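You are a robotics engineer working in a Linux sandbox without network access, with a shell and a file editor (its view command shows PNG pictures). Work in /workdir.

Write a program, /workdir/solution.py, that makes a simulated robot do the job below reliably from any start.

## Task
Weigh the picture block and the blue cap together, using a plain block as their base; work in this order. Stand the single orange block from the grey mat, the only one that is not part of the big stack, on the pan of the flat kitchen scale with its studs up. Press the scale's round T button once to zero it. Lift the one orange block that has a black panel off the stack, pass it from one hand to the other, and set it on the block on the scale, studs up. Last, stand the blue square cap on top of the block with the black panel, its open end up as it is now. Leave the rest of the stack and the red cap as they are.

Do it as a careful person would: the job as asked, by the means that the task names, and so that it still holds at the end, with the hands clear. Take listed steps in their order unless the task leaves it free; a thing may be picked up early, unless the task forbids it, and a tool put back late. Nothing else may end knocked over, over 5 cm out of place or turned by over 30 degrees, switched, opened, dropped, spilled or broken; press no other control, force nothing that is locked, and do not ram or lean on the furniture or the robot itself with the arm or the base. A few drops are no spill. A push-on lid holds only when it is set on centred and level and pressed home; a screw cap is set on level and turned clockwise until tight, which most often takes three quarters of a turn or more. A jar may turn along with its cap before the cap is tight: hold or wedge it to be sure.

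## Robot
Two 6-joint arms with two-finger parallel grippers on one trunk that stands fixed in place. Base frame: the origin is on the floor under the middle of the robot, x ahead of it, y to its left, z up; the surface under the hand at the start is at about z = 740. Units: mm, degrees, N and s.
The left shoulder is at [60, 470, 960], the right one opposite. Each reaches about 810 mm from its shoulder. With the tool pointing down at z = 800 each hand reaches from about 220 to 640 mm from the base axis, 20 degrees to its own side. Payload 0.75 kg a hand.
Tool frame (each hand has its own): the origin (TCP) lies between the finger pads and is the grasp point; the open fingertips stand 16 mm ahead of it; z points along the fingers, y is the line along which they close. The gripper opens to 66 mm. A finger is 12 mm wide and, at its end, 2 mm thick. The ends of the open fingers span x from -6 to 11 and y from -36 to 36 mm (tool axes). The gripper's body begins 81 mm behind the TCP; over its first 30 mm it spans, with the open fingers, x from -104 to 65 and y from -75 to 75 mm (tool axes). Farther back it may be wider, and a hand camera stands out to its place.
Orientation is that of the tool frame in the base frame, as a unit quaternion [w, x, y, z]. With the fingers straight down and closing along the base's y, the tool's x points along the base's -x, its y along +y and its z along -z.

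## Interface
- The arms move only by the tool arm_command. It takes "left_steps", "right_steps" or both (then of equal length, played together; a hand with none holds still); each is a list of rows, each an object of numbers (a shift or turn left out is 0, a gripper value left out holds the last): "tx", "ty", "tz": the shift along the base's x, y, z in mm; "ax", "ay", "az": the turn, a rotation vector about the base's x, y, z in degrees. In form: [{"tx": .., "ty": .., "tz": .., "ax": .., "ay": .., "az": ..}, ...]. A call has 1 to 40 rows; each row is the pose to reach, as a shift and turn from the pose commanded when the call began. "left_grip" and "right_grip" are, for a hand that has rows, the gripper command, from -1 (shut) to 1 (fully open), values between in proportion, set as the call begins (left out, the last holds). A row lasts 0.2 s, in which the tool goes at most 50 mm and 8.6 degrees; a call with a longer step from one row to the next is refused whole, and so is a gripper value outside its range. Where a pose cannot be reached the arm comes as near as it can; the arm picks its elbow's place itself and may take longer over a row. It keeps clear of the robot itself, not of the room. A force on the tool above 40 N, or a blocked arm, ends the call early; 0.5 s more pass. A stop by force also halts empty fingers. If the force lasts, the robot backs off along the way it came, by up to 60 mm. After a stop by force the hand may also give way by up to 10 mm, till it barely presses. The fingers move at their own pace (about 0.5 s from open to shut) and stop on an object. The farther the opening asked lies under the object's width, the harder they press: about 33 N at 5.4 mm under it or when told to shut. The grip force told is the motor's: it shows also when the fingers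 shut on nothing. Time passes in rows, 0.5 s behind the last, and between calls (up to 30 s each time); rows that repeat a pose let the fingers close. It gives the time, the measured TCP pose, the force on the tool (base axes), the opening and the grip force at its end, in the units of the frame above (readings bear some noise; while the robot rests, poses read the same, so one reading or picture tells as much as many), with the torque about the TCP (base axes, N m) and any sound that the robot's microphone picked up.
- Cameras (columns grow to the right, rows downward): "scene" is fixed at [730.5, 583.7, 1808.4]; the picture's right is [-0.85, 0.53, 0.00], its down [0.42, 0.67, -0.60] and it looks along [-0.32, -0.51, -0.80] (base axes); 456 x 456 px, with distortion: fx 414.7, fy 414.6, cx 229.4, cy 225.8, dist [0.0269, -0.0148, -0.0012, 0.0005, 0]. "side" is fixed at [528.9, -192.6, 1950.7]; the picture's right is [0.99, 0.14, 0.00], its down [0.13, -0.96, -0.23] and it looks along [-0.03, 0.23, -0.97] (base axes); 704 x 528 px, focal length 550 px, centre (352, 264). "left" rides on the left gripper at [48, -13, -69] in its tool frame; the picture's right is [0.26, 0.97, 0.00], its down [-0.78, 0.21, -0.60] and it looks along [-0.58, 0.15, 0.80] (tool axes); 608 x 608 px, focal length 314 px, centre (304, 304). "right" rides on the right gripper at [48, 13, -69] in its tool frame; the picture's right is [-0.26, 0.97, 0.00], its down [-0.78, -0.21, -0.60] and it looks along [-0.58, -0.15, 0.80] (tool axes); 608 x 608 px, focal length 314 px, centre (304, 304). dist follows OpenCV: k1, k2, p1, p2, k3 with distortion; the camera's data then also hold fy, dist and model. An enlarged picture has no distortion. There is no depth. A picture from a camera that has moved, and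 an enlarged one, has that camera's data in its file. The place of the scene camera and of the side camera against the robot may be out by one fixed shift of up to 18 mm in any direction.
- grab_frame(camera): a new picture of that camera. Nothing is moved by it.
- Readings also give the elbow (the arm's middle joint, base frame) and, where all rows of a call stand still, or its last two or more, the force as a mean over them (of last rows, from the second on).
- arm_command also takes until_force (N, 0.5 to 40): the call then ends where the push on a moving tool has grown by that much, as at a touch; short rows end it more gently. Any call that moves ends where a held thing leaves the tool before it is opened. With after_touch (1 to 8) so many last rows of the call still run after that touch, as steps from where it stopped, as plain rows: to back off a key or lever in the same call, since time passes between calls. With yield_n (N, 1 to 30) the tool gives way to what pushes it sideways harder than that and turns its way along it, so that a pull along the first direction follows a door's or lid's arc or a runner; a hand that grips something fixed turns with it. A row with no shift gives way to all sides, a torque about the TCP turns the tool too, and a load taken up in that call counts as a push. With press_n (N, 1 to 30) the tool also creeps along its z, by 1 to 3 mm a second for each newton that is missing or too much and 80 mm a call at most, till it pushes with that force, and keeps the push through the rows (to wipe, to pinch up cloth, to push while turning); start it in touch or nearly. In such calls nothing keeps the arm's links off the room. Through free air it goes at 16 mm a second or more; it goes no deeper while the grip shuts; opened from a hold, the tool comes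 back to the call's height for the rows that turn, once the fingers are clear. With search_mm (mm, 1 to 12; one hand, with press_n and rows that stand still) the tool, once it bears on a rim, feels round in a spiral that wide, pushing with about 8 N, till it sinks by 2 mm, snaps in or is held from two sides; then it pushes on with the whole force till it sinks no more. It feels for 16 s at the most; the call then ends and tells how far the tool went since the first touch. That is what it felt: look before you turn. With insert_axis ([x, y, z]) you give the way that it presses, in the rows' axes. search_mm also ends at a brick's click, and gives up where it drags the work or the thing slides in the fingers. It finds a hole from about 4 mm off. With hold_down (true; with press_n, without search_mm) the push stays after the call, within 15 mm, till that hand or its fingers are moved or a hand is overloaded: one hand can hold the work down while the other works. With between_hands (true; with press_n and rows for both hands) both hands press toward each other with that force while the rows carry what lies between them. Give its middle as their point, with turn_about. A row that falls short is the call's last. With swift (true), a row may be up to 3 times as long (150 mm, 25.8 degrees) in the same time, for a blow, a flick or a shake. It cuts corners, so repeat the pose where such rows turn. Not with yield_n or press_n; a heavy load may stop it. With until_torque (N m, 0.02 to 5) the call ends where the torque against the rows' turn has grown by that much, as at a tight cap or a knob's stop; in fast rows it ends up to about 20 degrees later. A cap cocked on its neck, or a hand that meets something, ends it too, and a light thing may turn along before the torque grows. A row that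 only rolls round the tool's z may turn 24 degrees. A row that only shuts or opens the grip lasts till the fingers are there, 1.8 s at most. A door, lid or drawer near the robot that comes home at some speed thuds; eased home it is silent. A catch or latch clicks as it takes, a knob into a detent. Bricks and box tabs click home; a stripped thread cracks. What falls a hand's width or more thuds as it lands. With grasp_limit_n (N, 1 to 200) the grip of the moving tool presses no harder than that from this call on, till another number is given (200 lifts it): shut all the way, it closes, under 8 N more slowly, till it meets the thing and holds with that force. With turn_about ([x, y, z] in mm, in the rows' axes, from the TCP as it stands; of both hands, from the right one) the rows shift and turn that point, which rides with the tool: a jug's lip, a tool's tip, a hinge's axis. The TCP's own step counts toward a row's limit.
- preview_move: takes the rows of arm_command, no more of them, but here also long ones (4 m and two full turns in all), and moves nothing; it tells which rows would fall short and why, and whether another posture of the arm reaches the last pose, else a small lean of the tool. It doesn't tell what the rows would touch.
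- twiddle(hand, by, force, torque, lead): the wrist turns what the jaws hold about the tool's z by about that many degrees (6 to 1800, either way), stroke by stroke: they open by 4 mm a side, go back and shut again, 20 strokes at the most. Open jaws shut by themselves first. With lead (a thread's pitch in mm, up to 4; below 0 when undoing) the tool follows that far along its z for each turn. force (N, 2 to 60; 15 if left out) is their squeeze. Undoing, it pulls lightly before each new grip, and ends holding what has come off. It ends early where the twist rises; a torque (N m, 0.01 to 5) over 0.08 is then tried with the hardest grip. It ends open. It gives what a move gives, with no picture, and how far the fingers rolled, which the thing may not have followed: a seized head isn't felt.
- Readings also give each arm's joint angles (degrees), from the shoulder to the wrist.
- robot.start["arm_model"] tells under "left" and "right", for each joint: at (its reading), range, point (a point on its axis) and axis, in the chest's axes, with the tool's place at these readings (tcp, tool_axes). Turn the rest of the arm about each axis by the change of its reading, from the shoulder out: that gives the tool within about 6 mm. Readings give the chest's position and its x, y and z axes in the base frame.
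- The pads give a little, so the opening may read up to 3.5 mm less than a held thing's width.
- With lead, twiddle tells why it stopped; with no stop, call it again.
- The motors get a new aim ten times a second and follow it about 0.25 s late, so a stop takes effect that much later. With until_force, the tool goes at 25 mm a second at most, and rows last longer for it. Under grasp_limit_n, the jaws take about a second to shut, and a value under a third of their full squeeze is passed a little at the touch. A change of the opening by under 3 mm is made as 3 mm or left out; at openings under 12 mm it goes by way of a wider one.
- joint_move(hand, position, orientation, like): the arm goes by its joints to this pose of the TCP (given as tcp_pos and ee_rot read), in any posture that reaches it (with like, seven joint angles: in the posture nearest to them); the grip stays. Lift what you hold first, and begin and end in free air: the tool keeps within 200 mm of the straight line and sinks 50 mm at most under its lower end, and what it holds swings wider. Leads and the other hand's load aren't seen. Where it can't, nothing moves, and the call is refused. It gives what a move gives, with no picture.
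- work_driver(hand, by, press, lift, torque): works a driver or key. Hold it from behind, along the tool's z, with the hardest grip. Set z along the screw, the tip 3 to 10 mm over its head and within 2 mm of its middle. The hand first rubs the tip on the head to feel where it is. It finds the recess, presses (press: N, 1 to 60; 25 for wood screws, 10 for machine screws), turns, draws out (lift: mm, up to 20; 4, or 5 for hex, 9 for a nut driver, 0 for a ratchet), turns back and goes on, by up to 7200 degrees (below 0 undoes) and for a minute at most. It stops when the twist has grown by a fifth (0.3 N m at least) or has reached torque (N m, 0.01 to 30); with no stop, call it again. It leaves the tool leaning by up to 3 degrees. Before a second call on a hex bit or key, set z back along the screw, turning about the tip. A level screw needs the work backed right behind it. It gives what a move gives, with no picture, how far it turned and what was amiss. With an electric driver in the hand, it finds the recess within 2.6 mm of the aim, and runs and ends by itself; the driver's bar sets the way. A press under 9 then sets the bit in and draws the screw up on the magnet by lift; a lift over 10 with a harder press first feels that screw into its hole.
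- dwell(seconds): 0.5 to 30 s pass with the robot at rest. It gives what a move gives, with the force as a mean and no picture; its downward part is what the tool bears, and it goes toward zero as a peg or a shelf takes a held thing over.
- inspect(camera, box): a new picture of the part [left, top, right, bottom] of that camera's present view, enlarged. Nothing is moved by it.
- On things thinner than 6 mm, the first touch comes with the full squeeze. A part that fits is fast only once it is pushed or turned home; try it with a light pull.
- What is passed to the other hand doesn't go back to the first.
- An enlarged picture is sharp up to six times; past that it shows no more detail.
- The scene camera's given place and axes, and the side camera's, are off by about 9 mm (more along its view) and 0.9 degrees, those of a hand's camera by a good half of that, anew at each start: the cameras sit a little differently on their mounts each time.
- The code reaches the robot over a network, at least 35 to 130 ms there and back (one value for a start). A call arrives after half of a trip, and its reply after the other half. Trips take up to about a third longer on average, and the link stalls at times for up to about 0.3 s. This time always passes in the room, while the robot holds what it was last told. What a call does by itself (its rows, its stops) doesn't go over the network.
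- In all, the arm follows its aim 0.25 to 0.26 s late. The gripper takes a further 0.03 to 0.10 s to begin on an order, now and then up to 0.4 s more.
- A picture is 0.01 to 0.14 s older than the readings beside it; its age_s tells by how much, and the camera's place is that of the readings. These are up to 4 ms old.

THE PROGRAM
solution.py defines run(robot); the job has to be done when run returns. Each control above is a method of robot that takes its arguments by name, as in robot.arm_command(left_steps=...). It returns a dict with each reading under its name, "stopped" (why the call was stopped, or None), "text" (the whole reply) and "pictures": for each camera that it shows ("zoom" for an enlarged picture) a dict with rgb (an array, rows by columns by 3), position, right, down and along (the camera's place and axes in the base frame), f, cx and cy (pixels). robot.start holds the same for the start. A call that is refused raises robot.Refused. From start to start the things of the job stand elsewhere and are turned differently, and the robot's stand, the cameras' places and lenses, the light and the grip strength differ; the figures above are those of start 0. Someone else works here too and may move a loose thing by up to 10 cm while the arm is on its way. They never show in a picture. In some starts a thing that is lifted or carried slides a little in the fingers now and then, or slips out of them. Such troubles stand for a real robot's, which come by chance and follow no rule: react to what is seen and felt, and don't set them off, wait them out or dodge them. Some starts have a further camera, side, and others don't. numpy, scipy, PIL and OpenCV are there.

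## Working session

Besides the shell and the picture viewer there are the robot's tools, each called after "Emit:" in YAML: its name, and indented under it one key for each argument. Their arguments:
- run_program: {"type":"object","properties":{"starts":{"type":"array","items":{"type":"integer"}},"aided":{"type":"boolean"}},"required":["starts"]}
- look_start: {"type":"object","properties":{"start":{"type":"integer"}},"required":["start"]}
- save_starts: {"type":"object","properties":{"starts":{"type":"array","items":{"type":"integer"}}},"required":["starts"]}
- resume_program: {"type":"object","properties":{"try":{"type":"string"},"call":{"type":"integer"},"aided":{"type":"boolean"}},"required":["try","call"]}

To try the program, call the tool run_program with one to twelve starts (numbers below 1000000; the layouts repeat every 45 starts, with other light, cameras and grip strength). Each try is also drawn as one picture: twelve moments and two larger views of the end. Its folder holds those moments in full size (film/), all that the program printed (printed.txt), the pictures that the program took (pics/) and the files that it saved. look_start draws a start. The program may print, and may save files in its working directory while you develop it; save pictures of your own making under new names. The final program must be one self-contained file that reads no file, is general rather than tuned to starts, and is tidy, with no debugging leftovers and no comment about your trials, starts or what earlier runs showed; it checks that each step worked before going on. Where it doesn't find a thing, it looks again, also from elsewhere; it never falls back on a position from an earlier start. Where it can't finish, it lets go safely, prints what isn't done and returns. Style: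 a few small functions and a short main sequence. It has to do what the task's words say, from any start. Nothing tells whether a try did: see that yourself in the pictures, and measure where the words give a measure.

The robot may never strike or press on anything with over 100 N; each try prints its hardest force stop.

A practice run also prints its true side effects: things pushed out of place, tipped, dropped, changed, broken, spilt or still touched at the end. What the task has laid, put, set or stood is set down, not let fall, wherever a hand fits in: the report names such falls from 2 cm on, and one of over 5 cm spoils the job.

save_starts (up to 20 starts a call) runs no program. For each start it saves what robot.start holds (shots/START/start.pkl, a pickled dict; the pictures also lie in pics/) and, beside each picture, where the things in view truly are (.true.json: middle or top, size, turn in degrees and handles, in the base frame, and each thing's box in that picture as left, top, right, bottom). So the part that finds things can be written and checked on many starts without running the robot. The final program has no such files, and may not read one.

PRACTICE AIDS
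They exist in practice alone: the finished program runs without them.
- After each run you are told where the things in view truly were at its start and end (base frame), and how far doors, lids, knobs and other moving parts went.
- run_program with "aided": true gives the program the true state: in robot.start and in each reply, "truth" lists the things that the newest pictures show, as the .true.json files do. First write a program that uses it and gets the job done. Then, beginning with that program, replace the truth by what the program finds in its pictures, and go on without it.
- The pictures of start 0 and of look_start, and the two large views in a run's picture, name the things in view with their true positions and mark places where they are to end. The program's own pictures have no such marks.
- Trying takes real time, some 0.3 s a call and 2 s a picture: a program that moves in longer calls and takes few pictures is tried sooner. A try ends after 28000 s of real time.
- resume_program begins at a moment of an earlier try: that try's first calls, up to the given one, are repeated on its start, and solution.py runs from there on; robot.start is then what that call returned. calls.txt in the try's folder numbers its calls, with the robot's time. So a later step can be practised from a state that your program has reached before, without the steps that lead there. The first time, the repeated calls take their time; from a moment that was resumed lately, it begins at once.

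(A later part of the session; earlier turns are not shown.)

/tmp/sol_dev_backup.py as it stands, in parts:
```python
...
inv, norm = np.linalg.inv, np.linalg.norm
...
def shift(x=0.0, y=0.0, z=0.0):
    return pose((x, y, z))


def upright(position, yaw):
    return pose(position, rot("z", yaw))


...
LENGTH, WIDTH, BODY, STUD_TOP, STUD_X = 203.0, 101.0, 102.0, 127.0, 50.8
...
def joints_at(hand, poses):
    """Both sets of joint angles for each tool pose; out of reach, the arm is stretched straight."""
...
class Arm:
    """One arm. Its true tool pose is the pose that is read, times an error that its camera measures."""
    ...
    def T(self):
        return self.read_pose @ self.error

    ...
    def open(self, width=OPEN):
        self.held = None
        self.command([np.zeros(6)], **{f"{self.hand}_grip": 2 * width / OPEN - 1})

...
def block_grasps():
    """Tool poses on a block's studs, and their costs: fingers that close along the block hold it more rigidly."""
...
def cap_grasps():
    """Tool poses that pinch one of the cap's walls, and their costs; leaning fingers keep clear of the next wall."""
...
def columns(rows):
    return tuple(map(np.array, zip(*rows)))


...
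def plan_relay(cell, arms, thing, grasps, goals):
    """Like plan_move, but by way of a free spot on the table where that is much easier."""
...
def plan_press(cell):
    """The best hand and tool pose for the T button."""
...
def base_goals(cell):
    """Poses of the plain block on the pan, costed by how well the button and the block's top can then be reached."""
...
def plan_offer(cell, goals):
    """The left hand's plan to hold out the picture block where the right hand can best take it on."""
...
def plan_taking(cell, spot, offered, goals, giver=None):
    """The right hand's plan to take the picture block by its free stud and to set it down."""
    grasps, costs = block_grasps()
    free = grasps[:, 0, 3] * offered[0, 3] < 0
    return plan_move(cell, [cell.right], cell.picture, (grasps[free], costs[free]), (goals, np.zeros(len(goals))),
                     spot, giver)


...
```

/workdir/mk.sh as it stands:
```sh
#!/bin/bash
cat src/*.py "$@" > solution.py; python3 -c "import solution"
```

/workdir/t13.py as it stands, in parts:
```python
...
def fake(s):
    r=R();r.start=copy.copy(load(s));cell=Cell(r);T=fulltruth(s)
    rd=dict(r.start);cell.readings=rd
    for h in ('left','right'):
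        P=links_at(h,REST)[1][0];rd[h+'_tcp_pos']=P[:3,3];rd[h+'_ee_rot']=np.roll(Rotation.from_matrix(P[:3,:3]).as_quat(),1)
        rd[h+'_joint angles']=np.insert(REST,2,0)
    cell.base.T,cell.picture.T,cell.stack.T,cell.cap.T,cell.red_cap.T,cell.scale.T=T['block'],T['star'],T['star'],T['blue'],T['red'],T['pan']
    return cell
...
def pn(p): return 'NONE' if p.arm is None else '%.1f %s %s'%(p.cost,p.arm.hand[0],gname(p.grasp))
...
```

```bash
cd /workdir && cat >> x_dev.py <<'E'
_check=Arm.check;_flog=open('force.txt','w')
def _c(self,reply):
    print('%.1f'%reply['time'],self.hand,*reply[self.hand+'_joint angles'],*reply[self.hand+'_wrist_force'],int(bool(reply['stopped'])),int(bool(self.held)),file=_flog,flush=True)
    return _check(self,reply)
Arm.check=_c
E
cat > t32.py <<'E'
from t13 import *
def q3(arm,tool): return min(joints_at(arm.hand,shift(z=u)@tool)[0,0,2] for u in (0,50))
if __name__=='__main__':
  for s in map(int,sys.argv[1:]):
    c=fake(s);t0=time.time();o='%2d'%s
    p=plan_relay(c,[c.left,c.right],c.base,block_grasps(),base_goals(c));o+=' base '+pn(p)+' q%d>%d'%(q3(p.arm,c.base.T@p.grasp),q3(p.arm,p.goal@p.grasp))
    if p.sequel: o+=' via '+pn(p.sequel);p=p.sequel;o+=' q%d'%q3(p.arm,p.goal@p.grasp)
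    c.base.T=p.goal
    p=plan_press(c);o+=' | press '+pn(p)+' q%d'%q3(p.arm,c.scale.T@p.grasp)
    G=c.base.T@shift(z=BODY);GG=np.array([G,G@upright((0,0,0),180)]);p=plan_offer(c,GG);o+=' | pass '+pn(p)
    if p.arm:
        t=plan_taking(c,p.goal,p.grasp,GG)
        o+=' q%d>%d '%(q3(p.arm,c.picture.T@p.grasp),q3(p.arm,p.goal@p.grasp))+pn(t)+' q%d>%d'%(q3(t.arm,p.goal@t.grasp),q3(t.arm,t.goal@t.grasp))
    c.picture.T=G
    goals=columns((G@upright((0,0,STUD_TOP),y),0) for y in range(0,360,15))
    p=plan_relay(c,[c.left,c.right],c.cap,cap_grasps(),goals);o+=' | cap '+pn(p)+' q%d>%d'%(q3(p.arm,c.cap.T@p.grasp),q3(p.arm,p.goal@p.grasp))+(' via' if p.sequel else '')+' (%.0fs)'%(time.time()-t0)
    print(o,flush=True)
E
(OMP_NUM_THREADS=1 python3 t32.py $(seq 0 19) > /tmp/a1.txt 2>&1 &) ; OMP_NUM_THREADS=1 timeout 570 python3 t32.py $(seq 20 39) > /tmp/a2.txt 2>&1; cat /tmp/a1.txt /tmp/a2.txt
```

```text
 0 base 3.4 r a70u q95>98 | press 2.2 r s15 q106 | pass 10.1 l a70u q72>77 1.8 r s45u q69>90 | cap 4.7 r s45u q124>69 (44s)
 1 base 5.0 r s60u q68>62 | press 2.1 l a15 q102 | pass 9.3 l a70u q92>67 5.0 r s60u q87>52 | cap 4.4 l a30u q85>88 (15s)
 2 base 3.3 r s60u q108>77 | press 2.9 l a15u q94 | pass 9.3 l a70u q92>67 3.4 r s60u q87>69 | cap 7.3 r s0 q113>85 via (84s)
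 3 base 2.0 r s15u q66>90 | press 1.9 r a5u q109 | pass 6.3 l a70u q86>63 1.9 r s30u q75>89 | cap 3.8 r s30d q132>65 (27s)
 4 base 1.1 r s15d q86>98 | press 1.8 r a5u q118 | pass 9.3 l a70u q78>59 1.7 r s30u q68>99 | cap 3.4 r s30u q140>78 (58s)
 5 base 2.9 r s30u q83>60 | press 2.5 l s15 q86 | pass 10.0 l a70u q72>59 2.2 r s45u q86>66 | cap 8.7 r a0 q89>102 via (89s)
 6 base 1.7 r s15d q67>75 | press 1.9 r a5u q116 | pass 6.3 l a70u q86>63 1.8 r s30u q75>97 | cap 3.6 r a30u q129>76 (28s)
 7 base 4.5 r a70u q90>72 | press 2.7 l a15d q113 | pass 8.4 l a70u q79>60 3.5 r a70u q85>66 | cap 4.0 l a30d q104>84 (15s)
 8 base 2.2 r s30d q63>86 | press 2.0 r a5u q96 | pass 9.4 l a70u q72>63 2.0 r s30u q75>75 | cap 4.7 r a45u q138>70 (41s)
 9 base 2.0 r s30d q60>87 | press 2.0 r a5u q97 | pass 9.4 l a70u q78>59 1.7 r s45u q86>88 | cap 4.9 r s45d q142>69 (54s)
10 base 2.9 r s45u q120>66 | press 2.9 l a15u q93 | pass 9.7 l a70u q97>60 2.6 r s60u q127>70 | cap 7.3 r s0 q92>85 via (99s)
20 base 2.8 r s60u q76>83 | press 2.5 l s15d q81 | pass 10.3 l a70u q72>59 2.5 r s45u q86>60 | cap 7.6 l a45d q62>80 (82s)
21 base 4.3 r a70d q107>76 | press 2.3 l s5u q87 | pass 9.4 l a70u q78>79 2.1 r s45u q99>65 | cap 8.0 r s45u q135>39 (71s)
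22 base 2.9 r s60u q102>85 | press 2.3 l s5u q89 | pass 7.0 l a70u q86>63 2.4 r s45u q91>63 | cap 9.2 r a45u q141>36 (58s)
23 base 1.4 r s0 q79>87 | press 1.8 r a5u q120 | pass 9.3 l a70u q78>59 1.7 r s30u q68>100 | cap 3.5 r a30d q141>77 (57s)
24 base 3.4 r a70u q106>81 | press 2.4 l a15d q86 | pass 10.1 l a70u q72>63 3.0 r s45u q91>56 | cap 5.6 l s45u q82>84 (37s)
25 base 5.8 r s60u q88>81 via 1.3 l s15d q108 | press 2.6 l s15d q126 | pass 13.1 l a55u q73>71 6.0 r a70u q81>52 | cap 3.2 l s15u q111>78 (28s)
26 base 1.3 r s15u q83>81 | press 2.3 r a15d q104 | pass 9.3 l a70u q72>63 1.9 r s30u q75>81 | cap 4.5 r s30d q134>55 (39s)
27 base 2.4 r s45u q58>86 | press 2.3 r a15 q89 | pass 10.6 l a70u q72>59 2.8 r s60u q117>88 | cap 6.5 r s45d q132>45 (50s)
28 base 2.2 r s45u q75>64 | press 2.9 l a15u q93 | pass 10.2 l a55u q73>70 2.7 r s60u q88>68 | cap 7.4 r s0 q121>92 via (74s)
```

```bash
cd /workdir && pkill -f t32.py; cat /tmp/a1.txt | tail -2 | cut -c1-200; ./mk.sh x_dev.py; cat ed.py
```

```text
10 base 2.9 r s45u q120>66 | press 2.9 l a15u q93 | pass 9.7 l a70u q97>60 2.6 r s60u q127>70 | cap 7.3 r s0 q92>85 via (99s)
11 base 3.9 r a70u q92>67 | press 3.2 l a15u q110 | pass 9.4 l a70d q91>96 3.7 r a70u q72>60 | cap 7.0 l a45u q58>95 (14s)
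def sub(f,a,b,n=1):
    f='/workdir/src/'+f if '/' not in f else f
    s=open(f).read(); assert a in s,(f,a); open(f,'w').write(s.replace(a,b) if n==0 else s.replace(a,b,n))
```

Emit:
run_program:
  starts: [21,22,66,67,72]
  aided: true

```text
start 21: the program ran to its end; ended at 334 s after 309 calls; force stops 0; side effects: none; picture: runs/063_start21/film.png
truly, at the start (base frame, mm): block middle [680.0, -289.0, 803.0], turned 105.0 degrees; scale pan top [348.0, 97.0, 758.0], turned -90.0 degrees; scale tare button middle [244.0, 42.0, 759.0], slid to -0.0 (shut 0.0, open 2.0); star block middle [694.0, 183.0, 962.0], turned -93.0 degrees; cap marker middle [292.0, -230.0, 787.0], turned -63.0 degrees; cap marker middle [340.0, 317.0, 787.0], turned -90.0 degrees
truly, at the end (base frame, mm): block middle [359.0, 96.0, 821.0], turned -161.0 degrees; scale tare button middle [244.0, 42.0, 759.0], slid to -0.0 (shut 0.0, open 2.0); star block middle [360.0, 93.0, 923.0], turned -161.0 degrees; cap marker middle [357.0, 95.0, 1034.0], turned -12.0 degrees
truly, parts that move: scale tare button slides from 0 (shut) to 2 (open) mm: -0 at the start, -0 to 2 on the way, -0 at the end

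start 22: the program ran to its end; ended at 306 s after 267 calls; force stops 1, the hardest at 40 N; side effects: none; picture: runs/063_start22/film.png
truly, at the start (base frame, mm): block middle [590.0, -271.0, 803.0], turned -139.0 degrees; scale pan top [348.0, 102.0, 758.0], turned -90.0 degrees; scale tare button middle [244.0, 47.0, 759.0], slid to -0.0 (shut 0.0, open 2.0); star block middle [694.0, 233.0, 962.0], turned -93.0 degrees; cap marker middle [324.0, -207.0, 787.0], turned -9.0 degrees; cap marker middle [340.0, 322.0, 787.0], turned -90.0 degrees
truly, at the end (base frame, mm): block middle [358.0, 98.0, 821.0], turned -159.0 degrees; scale tare button middle [244.0, 47.0, 759.0], slid to -0.0 (shut 0.0, open 2.0); star block middle [356.0, 97.0, 923.0], turned -159.0 degrees; cap marker middle [356.0, 96.0, 1034.0], turned -10.0 degrees
truly, parts that move: scale tare button slides from 0 (shut) to 2 (open) mm: -0 at the start, -0 to 2 on the way, -0 at the end
Setback: the left arm was stopped: stopped in row 2 (left hand): the force on the tool passed its limit at 40 N (the readings are from after the stop); the commanded pose is now the measured one

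start 66: the program ran to its end; ended at 321 s after 275 calls; force stops 0; side effects: none; picture: runs/063_start66/film.png
truly, at the start (base frame, mm): block middle [680.0, -289.0, 803.0], turned 105.0 degrees; scale pan top [348.0, 97.0, 758.0], turned -90.0 degrees; scale tare button middle [244.0, 42.0, 759.0], slid to -0.0 (shut 0.0, open 2.0); star block middle [694.0, 183.0, 962.0], turned -93.0 degrees; cap marker middle [292.0, -230.0, 787.0], turned -63.0 degrees; cap marker middle [340.0, 317.0, 787.0], turned -90.0 degrees
truly, at the end (base frame, mm): block middle [360.0, 96.0, 821.0], turned -160.0 degrees; scale tare button middle [244.0, 42.0, 759.0], slid to -0.0 (shut 0.0, open 2.0); star block middle [358.0, 93.0, 923.0], turned -160.0 degrees; cap marker middle [358.0, 92.0, 1034.0], turned -103.0 degrees
truly, parts that move: scale tare button slides from 0 (shut) to 2 (open) mm: -0 at the start, -0 to 2 on the way, -0 at the end

start 67: the program ran to its end; ended at 280 s after 259 calls; force stops 0; side effects: none; picture: runs/063_start67/film.png
truly, at the start (base frame, mm): block middle [590.0, -271.0, 803.0], turned -139.0 degrees; scale pan top [348.0, 102.0, 758.0], turned -90.0 degrees; scale tare button middle [244.0, 47.0, 759.0], slid to -0.0 (shut 0.0, open 2.0); star block middle [694.0, 233.0, 962.0], turned -93.0 degrees; cap marker middle [324.0, -207.0, 787.0], turned -10.0 degrees; cap marker middle [340.0, 322.0, 787.0], turned -90.0 degrees
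truly, at the end (base frame, mm): block middle [361.0, 101.0, 821.0], turned -160.0 degrees; scale tare button middle [244.0, 47.0, 759.0], slid to -0.0 (shut 0.0, open 2.0); star block middle [362.0, 99.0, 923.0], turned -160.0 degrees; cap marker middle [361.0, 98.0, 1034.0], turned -10.0 degrees
truly, parts that move: scale tare button slides from 0 (shut) to 2 (open) mm: -0 at the start, -0 to 2 on the way, -0 at the end

start 72: the program ran to its end; ended at 376 s after 319 calls; force stops 0; side effects: none; picture: runs/063_start72/film.png
truly, at the start (base frame, mm): block middle [736.0, -246.0, 803.0], turned 177.0 degrees; scale pan top [398.0, 50.0, 758.0], turned -90.0 degrees; scale tare button middle [294.0, -5.0, 759.0], slid to -0.0 (shut 0.0, open 2.0); star block middle [744.0, 233.0, 962.0], turned -93.0 degrees; cap marker middle [259.0, -182.0, 787.0], turned 92.0 degrees; cap marker middle [390.0, 270.0, 787.0], turned -90.0 degrees
truly, at the end (base frame, mm): block middle [402.0, 48.0, 821.0], turned -160.0 degrees; scale tare button middle [294.0, -5.0, 759.0], slid to -0.0 (shut 0.0, open 2.0); star block middle [403.0, 47.0, 923.0], turned -162.0 degrees; cap marker middle [400.0, 42.0, 1034.0], turned 49.0 degrees
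truly, parts that move: scale tare button slides from 0 (shut) to 2 (open) mm: -0 at the start, -0 to 2 on the way, -0 at the end
Setback: the right hand does not get to the blue cap
Setback: there is no way to carry the blue cap
```

```bash
cd /workdir && grep -B12 -A6 SETBACK runs/063_start22/log.txt | cut -c1-330; echo; grep -B10 -A6 SETBACK runs/063_start72/log.txt | cut -c1-250
cat > t33.py <<'E'
import numpy as np,sys,glob
for d in sorted(glob.glob('runs/%s_start*'%sys.argv[1])):
    L=[l.split() for l in open(d+'/force.txt')]
    o=d[5:]
    for h in('left','right'):
        a=np.array([[float(x) for x in l[:1]+l[2:]] for l in L if l[1]==h])
        F=np.linalg.norm(a[:,8:11],axis=1);q3=a[:,4]
        tau=F*.303*np.sin(np.radians(q3-11.25)/2)
        o+='\n   %5s '%h+' '.join('%d-%d: %s'%(lo,hi,'%2.0f/%2.0f'%tuple(np.percentile(F[m],[80,100])) if (m:=(q3>=lo)&(q3<hi)).any() else '  -  ') for lo,hi in((0,40),(40,50),(50,60),(60,75),(75,90),(90,180)))+' tau90 %.1f'%np.percentile(tau[q3<90],90)
    print(o)
E
python3 t33.py 063
```

```text
130.0 sight #27 picture block 1.00 99 [ -4.5 -13.    2.2   0.5  -2.2  -1.9]
133.8 locate picture block (0.92 0.92 0.92 0.92 0.92 0.92 0.92)
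133.8 sight #28 picture block 0.92 99 [-2.5 -1.8 -1.3  0.1 -0.2  0.2]
144.0 gripped 53.00 33.10 [ 0.1 -1.4 -4.8 -0.3  0.1 -0.1]
147.4 carry [-29.2  19.8  83.4  66.1  28.  104.3] [-39.   51.6  60.3  97.6 -32.1  94.8] 0.13 z [228 228  78  73  69  66  64]
151.3 locate picture block (0.96)
151.3 watch #30 picture block (0.96) [ 0.9 -2.   2.4  0.6 -1.2  0.4] 2.36
151.3 truth picture block (681.00 88.00 891.00) -92.00 tilt 2 | est [679.8  84.4 891.4] -2.57 2.36
151.3 carry [-43.5  44.4  71.   87.2  38.5  74.6] [-38.7  52.8  57.6 102.3 -33.2  89.7] 0.38 z [87 84 79 75 70 66]
158.5 locate picture block (0.95)
158.5 watch #32 picture block (0.95) [  8.2  -2.2 -17.5   4.3  -0.    0.8] 5.61
158.5 truth picture block (547.00 -110.00 828.00) -164.00 tilt 7 | est [ 545.4 -114.1  829.5] -74.50 5.61
160.2 SETBACK the left arm was stopped: stopped in row 2 (left hand): the force on the tool passed its limit at 40 N (the readings are from after the stop); the commanded pose is now the measured one ((block (358.00 98.00 821.00) -159.00 0) (star block (537.00 -103.00 819.00) -165.00 6) (cap marker (324.00 -207.00 787.00) -9.00 
161.5 locate plain block (0.96)
161.5 recheck plain block [-0.6  0.2  0.3 -0.   0.  -0.1]
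161.5 locate blue cap (0.93)
161.5 recheck blue cap [ 0.1  0.1 -0.2  0.  -0.  -0.3]
161.5 locate red cap (0.89)
161.5 recheck red cap [ 0.4 -0.1  0.  -0.  -0.   2.2]

221.1 locate scale (0.94)
221.1 recheck scale [ 0.9  0.  -0.1 -0.   0.  -0. ]
221.1 STEP standing the blue cap on top
221.1 plan blue cap 7.19 right [ 26.6 -18.3 147.8  60.8  47.4  72.4] [408.3  53.2 985.7] False
221.1 travel right (35 35 35 35) 35
254.7 locate blue cap (0.96 0.96 0.96 0.96 0.96 0.96 0.96)
254.7 sight #57 blue cap 0.96 99 [ 9.7 -1.1  5.6  4.1  0.8 -2.2]
259.7 locate blue cap (1.00)
259.7 sight #58 blue cap 1.00 99 [ 5.8  1.3 -1.8 -0.   0.6 -0.5]
266.9 BLOCKED right 22.47 [ -1.5  10.5 -19.8   0.2   0.1   0.1] (-4.50 -7.40 5.60)
267.7 SETBACK the right hand does not get to the blue cap ((block (402.00 48.00 821.00) -160.00 0) (star block (403.00 47.00 923.00) -162.00 0) (cap marker (259.00 -182.00 787.00) 92.00 0) (scale (380.00 50.00 749.00) -90.00 0))
272.5 travel right (35 35 35 35) 35
275.3 locate plain block (0.90)
275.3 recheck plain block [-0.2  0.7  0.1  0.   0.  -0.1]
275.3 locate picture block (0.94)
275.3 recheck picture block [-0.   0.4  0.6  0.  -0.   0.1]
275.3 locate blue cap (0.99)
--
275.3 travel right (35 35 35 35) 35
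308.5 locate blue cap (1.00)
308.5 sight #59 blue cap 1.00 99 [ 8.9  6.5  3.5  3.7  1.5 -2. ]
311.0 locate blue cap (1.00)
311.0 sight #60 blue cap 1.00 99 [ 2.5 -0.3 -0.9 -0.1  0.6 -0.4]
321.3 gripped 7.00 33.40 [-1.9 -1.2  0.9  0.6  0.2  0.3]
323.1 carry [  35.9    8.   132.7   70.6   36.1 -117.8] [ 59.5  34.2  38.  -18.1  69.9  24. ] 36.13 z [ 40 124 235 290 290 290]
327.6 locate blue cap (1.00)
327.6 watch #62 blue cap (1.00) [-10.6  -2.1  -0.7   2.3   2.3   2.9] 2.57
327.6 truth blue cap (266.00 -159.00 1073.00) 89.00 tilt 2 | est [ 273.6 -152.8 1076.1] -0.77 2.57
327.6 SETBACK there is no way to carry the blue cap ((block (402.00 48.00 821.00) -160.00 0) (star block (403.00 47.00 923.00) -162.00 0) (cap marker (266.00 -159.00 1073.00) 89.00 2) (scale (380.00 50.00 749.00) -90.00 0))
327.6 locate plain block (0.90)
327.6 recheck plain block [-0.2  0.7  0.1  0.   0.  -0.1]
327.6 locate picture block (0.95)
327.6 recheck picture block [-0.1  0.4  0.6  0.  -0.   0.1]
327.6 locate red cap (0.92)
327.6 recheck red cap [-0.4  0.1  0.   0.   0.  -0.4]
063_start21
    left 0-40: 28/28 40-50: 27/28 50-60: 26/27 60-75: 22/24 75-90: 17/22 90-180: 14/19 tau90 3.4
   right 0-40:   -   40-50:   -   50-60: 24/24 60-75: 14/26 75-90: 17/19 90-180: 13/18 tau90 3.1
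063_start22
    left 0-40: 28/28 40-50:   -   50-60: 25/25 60-75: 18/20 75-90: 20/25 90-180: 14/19 tau90 3.9
   right 0-40: 32/32 40-50: 33/33 50-60: 26/28 60-75: 18/26 75-90: 19/24 90-180: 11/15 tau90 3.2
063_start66
    left 0-40: 28/28 40-50: 26/28 50-60: 27/27 60-75: 21/24 75-90: 17/22 90-180: 14/19 tau90 3.2
   right 0-40: 29/29 40-50: 28/30 50-60: 24/26 60-75: 20/26 75-90: 20/23 90-180: 14/19 tau90 3.5
063_start67
    left 0-40: 29/29 40-50:   -   50-60: 23/23 60-75: 26/29 75-90: 19/21 90-180: 15/18 tau90 3.7
   right 0-40: 31/35 40-50: 32/32 50-60: 25/29 60-75: 18/26 75-90: 18/23 90-180: 13/19 tau90 3.2
063_start72
    left 0-40: 26/26 40-50:   -   50-60:  5/ 5 60-75: 20/21 75-90: 17/18 90-180: 10/14 tau90 3.0
   right 0-40:  7/31 40-50:   -   50-60: 21/29 60-75: 22/25 75-90: 17/22 90-180: 14/19 tau90 3.3
```

```bash
cd /workdir && awk '$1>146 && $1<175' runs/063_start22/force.txt; echo; awk '$1>258 && $1<273' runs/063_start72/force.txt; grep -A14 "^327.6 recheck red" runs/063_start72/log.txt | cut -c1-200
```

```text
146.4 left 29.1 21.4 0.0 83.5 -68.2 27.7 -102.0 3.5 -1.2 -11.4 0 1
147.4 left 29.3 19.9 0.0 83.4 -66.5 28.1 -104.0 10.0 -7.8 -6.7 0 1
151.3 left 43.5 44.4 0.0 71.0 -87.2 38.3 -74.7 2.1 -2.0 3.8 0 1
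154.6 left 41.3 47.7 0.0 66.2 -93.2 11.0 -79.3 -12.8 8.9 8.6 0 1
155.8 left 40.6 50.6 0.0 63.1 -96.9 -8.7 -85.0 -11.4 7.7 9.7 0 1
158.5 left 38.5 54.5 0.0 57.3 -102.6 -33.9 -89.5 -20.3 14.5 3.8 0 1
160.2 left 37.7 53.6 0.0 62.6 -93.7 -35.1 -98.8 -14.1 12.0 0.8 1 1
161.5 left 37.7 52.1 0.0 61.8 -98.4 -35.3 -93.0 1.4 -1.2 -11.7 0 1
167.0 left 30.5 40.8 0.0 80.5 -83.5 -42.2 -114.7 19.0 -12.3 -9.9 0 1
168.3 left 30.3 40.5 0.0 81.9 -81.8 -41.7 -117.8 19.7 -11.1 -10.2 0 1
170.3 right 16.7 -28.6 0.0 97.2 -12.4 88.4 -40.9 -7.1 -2.9 -10.1 0 0
171.6 right 33.8 -6.7 0.0 92.9 -24.5 66.9 -82.4 -10.5 -7.0 -7.2 0 0
173.0 right 51.0 15.0 0.0 88.9 -37.2 44.7 -123.4 -10.1 -12.0 -2.5 0 0

258.1 right 41.1 -1.2 0.0 147.2 79.2 32.4 56.7 -8.7 -4.0 1.8 0 0
258.9 right 41.2 -1.5 0.0 147.2 80.5 31.4 56.5 7.0 1.6 -6.6 0 0
259.7 right 41.2 -1.5 0.0 147.6 80.8 32.0 55.7 3.4 5.9 -1.7 0 0
260.6 right 41.7 -2.3 0.0 147.9 79.1 31.4 57.2 10.9 6.1 -8.3 0 0
261.4 right 41.8 -3.0 0.0 148.1 79.2 31.4 56.8 9.8 6.9 -6.5 0 0
262.2 right 42.2 -2.2 0.0 148.1 80.4 31.5 56.3 1.2 -0.7 5.5 0 0
263.3 right 41.7 -2.8 0.0 148.2 79.3 31.4 57.1 7.3 8.6 -8.7 0 0
264.1 right 41.7 -2.7 0.0 148.2 80.2 31.8 55.9 -3.1 -4.1 4.9 0 0
265.3 right 43.6 3.4 0.0 147.7 90.3 29.9 46.0 -4.9 -8.6 5.3 0 0
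266.1 right 43.6 3.4 0.0 147.7 90.5 29.9 46.0 -4.7 -8.2 5.8 0 0
266.9 right 43.6 3.4 0.0 147.7 90.5 29.9 46.0 -4.5 -7.4 5.6 0 0
267.7 right 43.7 3.4 0.0 147.6 90.5 29.8 46.0 -3.7 -7.4 4.1 0 0
268.6 right 43.7 3.4 0.0 147.6 90.4 29.8 46.0 -2.5 -5.7 1.1 0 0
269.4 right 43.8 3.4 0.0 147.6 90.4 29.8 46.0 -1.6 -5.1 1.3 0 0
270.9 right 39.4 -8.3 0.0 147.8 69.8 34.3 66.2 6.0 4.8 -6.9 0 0
272.5 right 26.6 -25.1 0.0 147.5 50.2 51.2 80.6 1.5 4.3 -10.2 0 0
327.6 recheck red cap [-0.4  0.1  0.   0.   0.  -0.4]
327.6 locate scale (0.93)
327.6 recheck scale [ 0.9  0.1 -0.1 -0.   0.  -0. ]
327.6 STEP standing the blue cap on top
327.6 carry [ 39.5  -9.8  99.6  32.6  63.6 -57.8] [56.2 38.7 28.6 -8.8 73.8  6.7] 55.36 z [289 290 290 290 290 290]
329.5 locate blue cap (0.99)
329.5 watch #64 blue cap (0.99) [-0.5 -0.1 -0.7  0.  -0.2 -0.2] 2.53
329.5 truth blue cap (265.00 -159.00 1074.00) 89.00 tilt 2 | est [ 272.6 -152.7 1076. ] -0.80 2.53
329.5 carry [ 39.5  -9.6  99.3  32.6  64.  -57.7] [56.  39.  28.1 -8.4 74.2  6.4] 55.74 z [289 290 290 290 290 290]
335.6 witness 1.22 [  -7.2   -7.8  138.2 -104.8   73.3  -47.4]
335.6 travel left (35 35 35 35) 35
339.3 locate picture block (0.72 0.51 0.72 0.72 0.41 0.72 0.72 0.72 0.72 0.72 0.72 0.72 0.72 0.72)
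339.3 sight #65 picture block 0.72 99 [ 6.5 13.4 -9.9 -1.4  4.4  1.4]
339.3 locate blue cap (0.91)
339.3 watch #68 blue cap (0.91 0.96 0.96 0.95) [  7.5   5.4 -21.7   2.7  -5.2   0.4] 6.10
```

```bash
cd /workdir && cat runs/063*/force.txt | awk '{print $6}' | sort -n | tail -30 | tr '\n' ' '; echo; grep -H "carry" runs/*/log.txt | python3 -c "
import sys,re
for l in sys.stdin:
    m=re.findall(r'\[([^\]]*)\]',l)
    try:
        if float(m[0].split()[2])>143: print(l[:140].strip())
    except Exception as e: pass
" | tail -30; grep -H "BLOCKED" runs/0[3-6]*/log.txt | cut -c1-150 | tail -30
```

```text
146.6 146.6 146.8 147.2 147.2 147.2 147.4 147.5 147.5 147.6 147.6 147.6 147.6 147.7 147.7 147.7 147.8 147.9 147.9 148.1 148.1 148.2 148.2 148.2 151.7 152.0 152.2 152.7 154.2 154.5 
runs/018_start1/log.txt: 57.6 carry 0.86 ([ 662.8 -254.2  786. ] [ 325. -120.  786.])
runs/018_start1/log.txt:106.5 carry 1.91 ([ 322.3 -119.1  849.9] [347.9 219.1 849.9])
runs/018_start1/log.txt:221.8 carry 1.46 ([ 691.   244.5 1049.4] [ 540.    50.  1049.4])
runs/018_start1/log.txt:262.3 carry 4.54 ([529.4  48.9 906.2] [348.2 218.6 906.2])
runs/018_start1/log.txt:321.1 carry 2.38 ([ 351.6   43.3 1033.5] [ 346.6  216.3 1033.5])
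runs/018_start12/log.txt: 44.6 carry 2.20 ([ 655.  -219.   849.9] [331.4  58.  849.9])
runs/018_start12/log.txt:137.2 carry 1.51 ([738.  224.9 961.2] [ 540.  -110.   961.2])
runs/018_start12/log.txt:165.6 carry 0.99 ([ 538.4 -110.3  906.3] [334.   58.9 906.3])
runs/018_start12/log.txt:212.4 carry 1.18 ([ 298.7 -277.9 1033.5] [ 334.2   58.9 1033.5])
runs/018_start24/log.txt: 47.8 carry 3.37 ([ 639.8 -271.6  849.8] [410.5  90.3 849.8])
runs/018_start25/log.txt: 50.7 carry 1.56 ([ 619.8 -175.3  786. ] [400.  40. 786.])
runs/018_start25/log.txt: 88.1 carry 0.50 ([398.8  40.3 805.4] [420.5 272.  805.4])
runs/018_start25/log.txt:177.5 carry 1.65 ([746.9 345.3 998.7] [ 470.  -110.   998.7])
runs/018_start25/log.txt:212.6 carry 7.04 ([ 460.8 -111.   906.7] [422.2 271.8 906.7])
runs/024_start14/log.txt:208.3 carry 0.71 [ 60.6  -5.3 143.2 -41.8  46.5 112.9] [ 55.5  11.4  69.6   5.9  70.3 -12.3] 46.54
runs/040_start23/log.txt:255.7 carry 0.97 [  9.4  -4.6 143.9  45.5  32.5  87.6] [ 39.2   9.6  73.6  19.2  76.7 135.7] 32.46
runs/043_start59/log.txt:263.7 carry 2.23 [ 61.7  -5.2 144.1 -43.7  46.  115.4] [ 55.2  13.   67.8   6.1  69.8 -12.5] 45.97 z [ 34 117 227 2
runs/049_start12/log.txt:261.5 carry 2.33 [  -7.4   -1.1  144.7   59.8   54.3 -130.2] [ 65.2  21.2  59.5 -24.3  60.8  37.8] 45.42 z [ 44 127
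runs/049_start115/log.txt:143.4 BLOCKED left 2.19 [ 0.9 -3.1  4.  -0.9 -0.4 -0.1] (-4.40 7.00 1.60)
runs/049_start115/log.txt:210.9 BLOCKED right 6.78 [ 2.1 -0.3  6.3  0.  -1.  -0.5] (17.70 5.20 -6.50)
runs/049_start115/log.txt:246.1 BLOCKED right 3.86 [-2.   1.3 -6.  -0.4 -0.   0.2] (-12.10 -19.00 1.50)
runs/049_start4/log.txt:138.2 BLOCKED left 2.88 [-0.5 -2.  -4.7  0.3  0.6 -0.4] (-11.50 9.40 0.50)
runs/049_start70/log.txt:421.2 BLOCKED left 3.46 [-0.  -1.8 -5.   0.3  0.8  0.1] (8.90 -6.30 0.70)
runs/052_start100/log.txt:241.8 BLOCKED left 7.46 [-1.  -0.9 -7.7 -0.7  1.2 -0. ] (2.20 2.80 15.90)
runs/057_start115/log.txt:292.1 BLOCKED right 14.56 [ 1.6  3.3 11.8 -2.1  0.3  0.1] (-5.40 -9.30 7.50)
runs/057_start72/log.txt:279.7 BLOCKED right 21.78 [ -1.6   8.8 -19.8   0.2   0.1   0.3] (-5.00 -8.40 5.70)
runs/063_start72/log.txt:266.9 BLOCKED right 22.47 [ -1.5  10.5 -19.8   0.2   0.1   0.1] (-4.50 -7.40 5.60)
runs/063_start72/log.txt:349.9 BLOCKED right 16.09 [ 6.2  7.8 12.3  0.4 -0.2  0.1] (-3.10 -4.00 -4.90)
runs/063_start72/log.txt:353.9 BLOCKED right 15.26 [ 7.6 12.9  2.5 -0.4  0.3  0.3] (-2.20 -2.20 -0.10)
```

```bash
cd /workdir && awk '$1>=339' runs/063_start72/log.txt | cut -c1-200; awk '$1>334 && $1<366' runs/063_start72/force.txt
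```

```text
339.3 locate picture block (0.72 0.51 0.72 0.72 0.41 0.72 0.72 0.72 0.72 0.72 0.72 0.72 0.72 0.72)
339.3 sight #65 picture block 0.72 99 [ 6.5 13.4 -9.9 -1.4  4.4  1.4]
339.3 locate blue cap (0.91)
339.3 watch #68 blue cap (0.91 0.96 0.96 0.95) [  7.5   5.4 -21.7   2.7  -5.2   0.4] 6.10
339.3 truth blue cap (408.00 50.00 1046.00) 48.00 tilt 6 | est [ 413.6   56.8 1044.7] -42.21 6.10
345.2 locate blue cap (0.93)
345.2 watch #71 blue cap (0.93 0.97 0.97 0.92) [-0.8 -0.6  1.3 -0.3 -0.4  0.4] 0.72
345.2 truth blue cap (396.00 36.00 1054.00) 48.00 tilt 1 | est [ 401.3   42.6 1052. ] -41.74 0.72
349.9 BLOCKED right 16.09 [ 6.2  7.8 12.3  0.4 -0.2  0.1] (-3.10 -4.00 -4.90)
350.7 locate blue cap (0.94)
350.7 watch #74 blue cap (0.94 0.97 0.94 0.92) [ 0.4  0.1 -0.1  0.1 -1.   0.1] 0.77
350.7 truth blue cap (396.00 38.00 1048.00) 47.00 tilt 2 | est [ 401.2   45.1 1045.6] -42.01 0.77
353.9 BLOCKED right 15.26 [ 7.6 12.9  2.5 -0.4  0.3  0.3] (-2.20 -2.20 -0.10)
354.6 locate blue cap (0.96)
354.6 watch #77 blue cap (0.96 0.96 0.96 0.93) [-0.9  1.4 -0.1  2.1  1.2 -1.4] 2.60
354.6 truth blue cap (396.00 34.00 1057.00) 47.00 tilt 2 | est [ 401.2   40.6 1055. ] -43.76 2.60
361.2 down [-2.2 -3.6  0.1  0.8 -0.5 -0. ] (-3.30 -5.50 3.40)
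361.2 locate blue cap (0.95)
361.2 watch #80 blue cap (0.95 0.96 0.93 0.92) [ 0.8 -2.1 -1.  -2.  -0.8  0.8] 1.88
361.2 truth blue cap (401.00 42.00 1034.00) 49.00 tilt 0 | est [ 405.7   48.6 1031.7] -41.30 1.88
367.9 locate blue cap (0.99)
367.9 watch #83 blue cap (0.99 0.97 0.92 0.94) [-0.8  0.4  0.1 -0.  -0.  -0.4] 0.04
367.9 truth blue cap (400.00 42.00 1034.00) 49.00 tilt 0 | est [ 405.2   47.9 1032.8] -41.91 0.04
367.9 travel left (35 35 35 35) 35
372.3 travel right (35 35 35 35) 35
375.7 locate blue cap (0.98)
375.7 watch #85 blue cap (0.98 0.98 0.89 0.93) [ 0.2 -0.2  0.2 -0.  -0.   0.1] 0.06
375.7 truth blue cap (400.00 42.00 1034.00) 49.00 tilt 0 | est [ 405.4   47.6 1033. ] -41.84 0.06
375.7 locate plain block (0.90)
375.7 recheck plain block [-0.2  0.7  0.1  0.   0.  -0.1]
375.7 locate picture block (0.90)
375.7 recheck picture block [ 0.3  0.6  0.1 -0.  -0.  -0. ]
375.7 locate blue cap (0.92)
375.7 recheck blue cap [-0.   0.3  0.3 -0.  -0.   0.2]
375.7 locate red cap (0.92)
375.7 recheck red cap [-0.4  0.1  0.   0.   0.  -0.4]
375.7 locate scale (0.82)
375.7 recheck scale [ 2.4 -0.1 -0.2 -0.   0.  -0.2]
375.7 cpu 142.84
335.6 right 56.4 39.4 0.0 29.1 -10.1 73.6 6.6 -14.6 -24.4 -13.5 0 1
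337.5 left 2.7 -29.0 0.0 119.1 52.1 92.2 22.7 0.4 2.2 5.3 0 0
339.3 left 7.0 -7.8 0.0 138.1 104.4 73.5 47.1 0.7 2.0 5.5 0 0
342.1 right 55.0 44.5 0.0 13.2 -5.6 87.0 5.5 -4.0 -5.2 -1.2 0 1
342.9 right 54.9 45.3 0.0 14.0 -5.2 86.9 5.5 -4.1 -3.1 0.4 0 1
343.6 right 54.9 45.7 0.0 16.1 -5.6 85.7 5.5 4.3 3.4 3.2 0 1
344.4 right 55.1 45.8 0.0 13.9 -5.5 86.8 5.4 -2.0 -3.7 -3.7 0 1
345.2 right 54.9 45.8 0.0 14.0 -5.6 86.8 5.2 -1.5 -1.6 -1.9 0 1
346.7 right 54.8 45.9 0.0 13.0 -5.3 87.0 6.1 -3.4 -3.5 -1.0 0 1
347.5 right 54.7 46.2 0.0 12.9 -4.8 86.9 5.6 -4.1 -4.0 -0.4 0 1
348.3 right 54.7 46.0 0.0 14.1 -5.5 86.5 5.8 1.2 1.2 3.1 0 1
349.1 right 54.8 46.0 0.0 15.0 -5.6 86.0 5.9 3.0 1.9 2.5 0 1
349.9 right 54.8 46.1 0.0 14.7 -5.2 86.2 5.9 -3.1 -4.0 -4.9 0 1
350.7 right 54.8 46.1 0.0 14.6 -5.2 86.2 5.9 -2.5 -2.8 -3.2 0 1
352.3 right 54.6 45.9 0.0 15.4 -4.7 86.2 5.9 -1.6 -2.7 -5.0 0 1
353.1 right 54.5 46.2 0.0 12.6 -4.6 87.9 5.9 -1.4 -1.0 -2.5 0 1
353.9 right 54.3 46.2 0.0 12.5 -4.5 88.0 6.0 -2.2 -2.2 -0.1 0 1
354.6 right 54.3 46.2 0.0 12.5 -4.5 87.9 6.0 -1.5 -1.4 1.1 0 1
356.2 right 55.1 46.0 0.0 13.6 -5.9 87.7 4.5 0.9 1.4 -0.2 0 1
357.2 right 55.1 45.8 0.0 15.6 -5.9 87.5 3.9 -3.9 -5.9 -5.4 0 1
358.2 right 55.1 46.1 0.0 12.5 -5.9 88.7 4.3 0.8 0.5 -4.6 0 1
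359.0 right 55.1 45.8 0.0 13.1 -5.2 88.4 3.7 -0.9 -1.3 3.2 0 1
359.8 right 55.1 45.9 0.0 15.5 -6.2 87.4 4.4 1.3 1.5 0.5 0 1
361.2 right 55.1 48.5 0.0 12.4 -6.0 86.2 4.4 -3.3 -5.5 3.4 0 1
362.7 right 55.2 48.6 0.0 12.2 -6.0 86.4 4.6 2.4 1.1 -2.9 0 1
363.9 right 55.2 48.6 0.0 12.2 -5.8 86.6 4.6 0.7 1.3 -2.4 0 0
365.2 right 55.3 45.8 0.0 12.7 -6.2 89.2 4.1 3.3 2.1 -5.9 0 0
```

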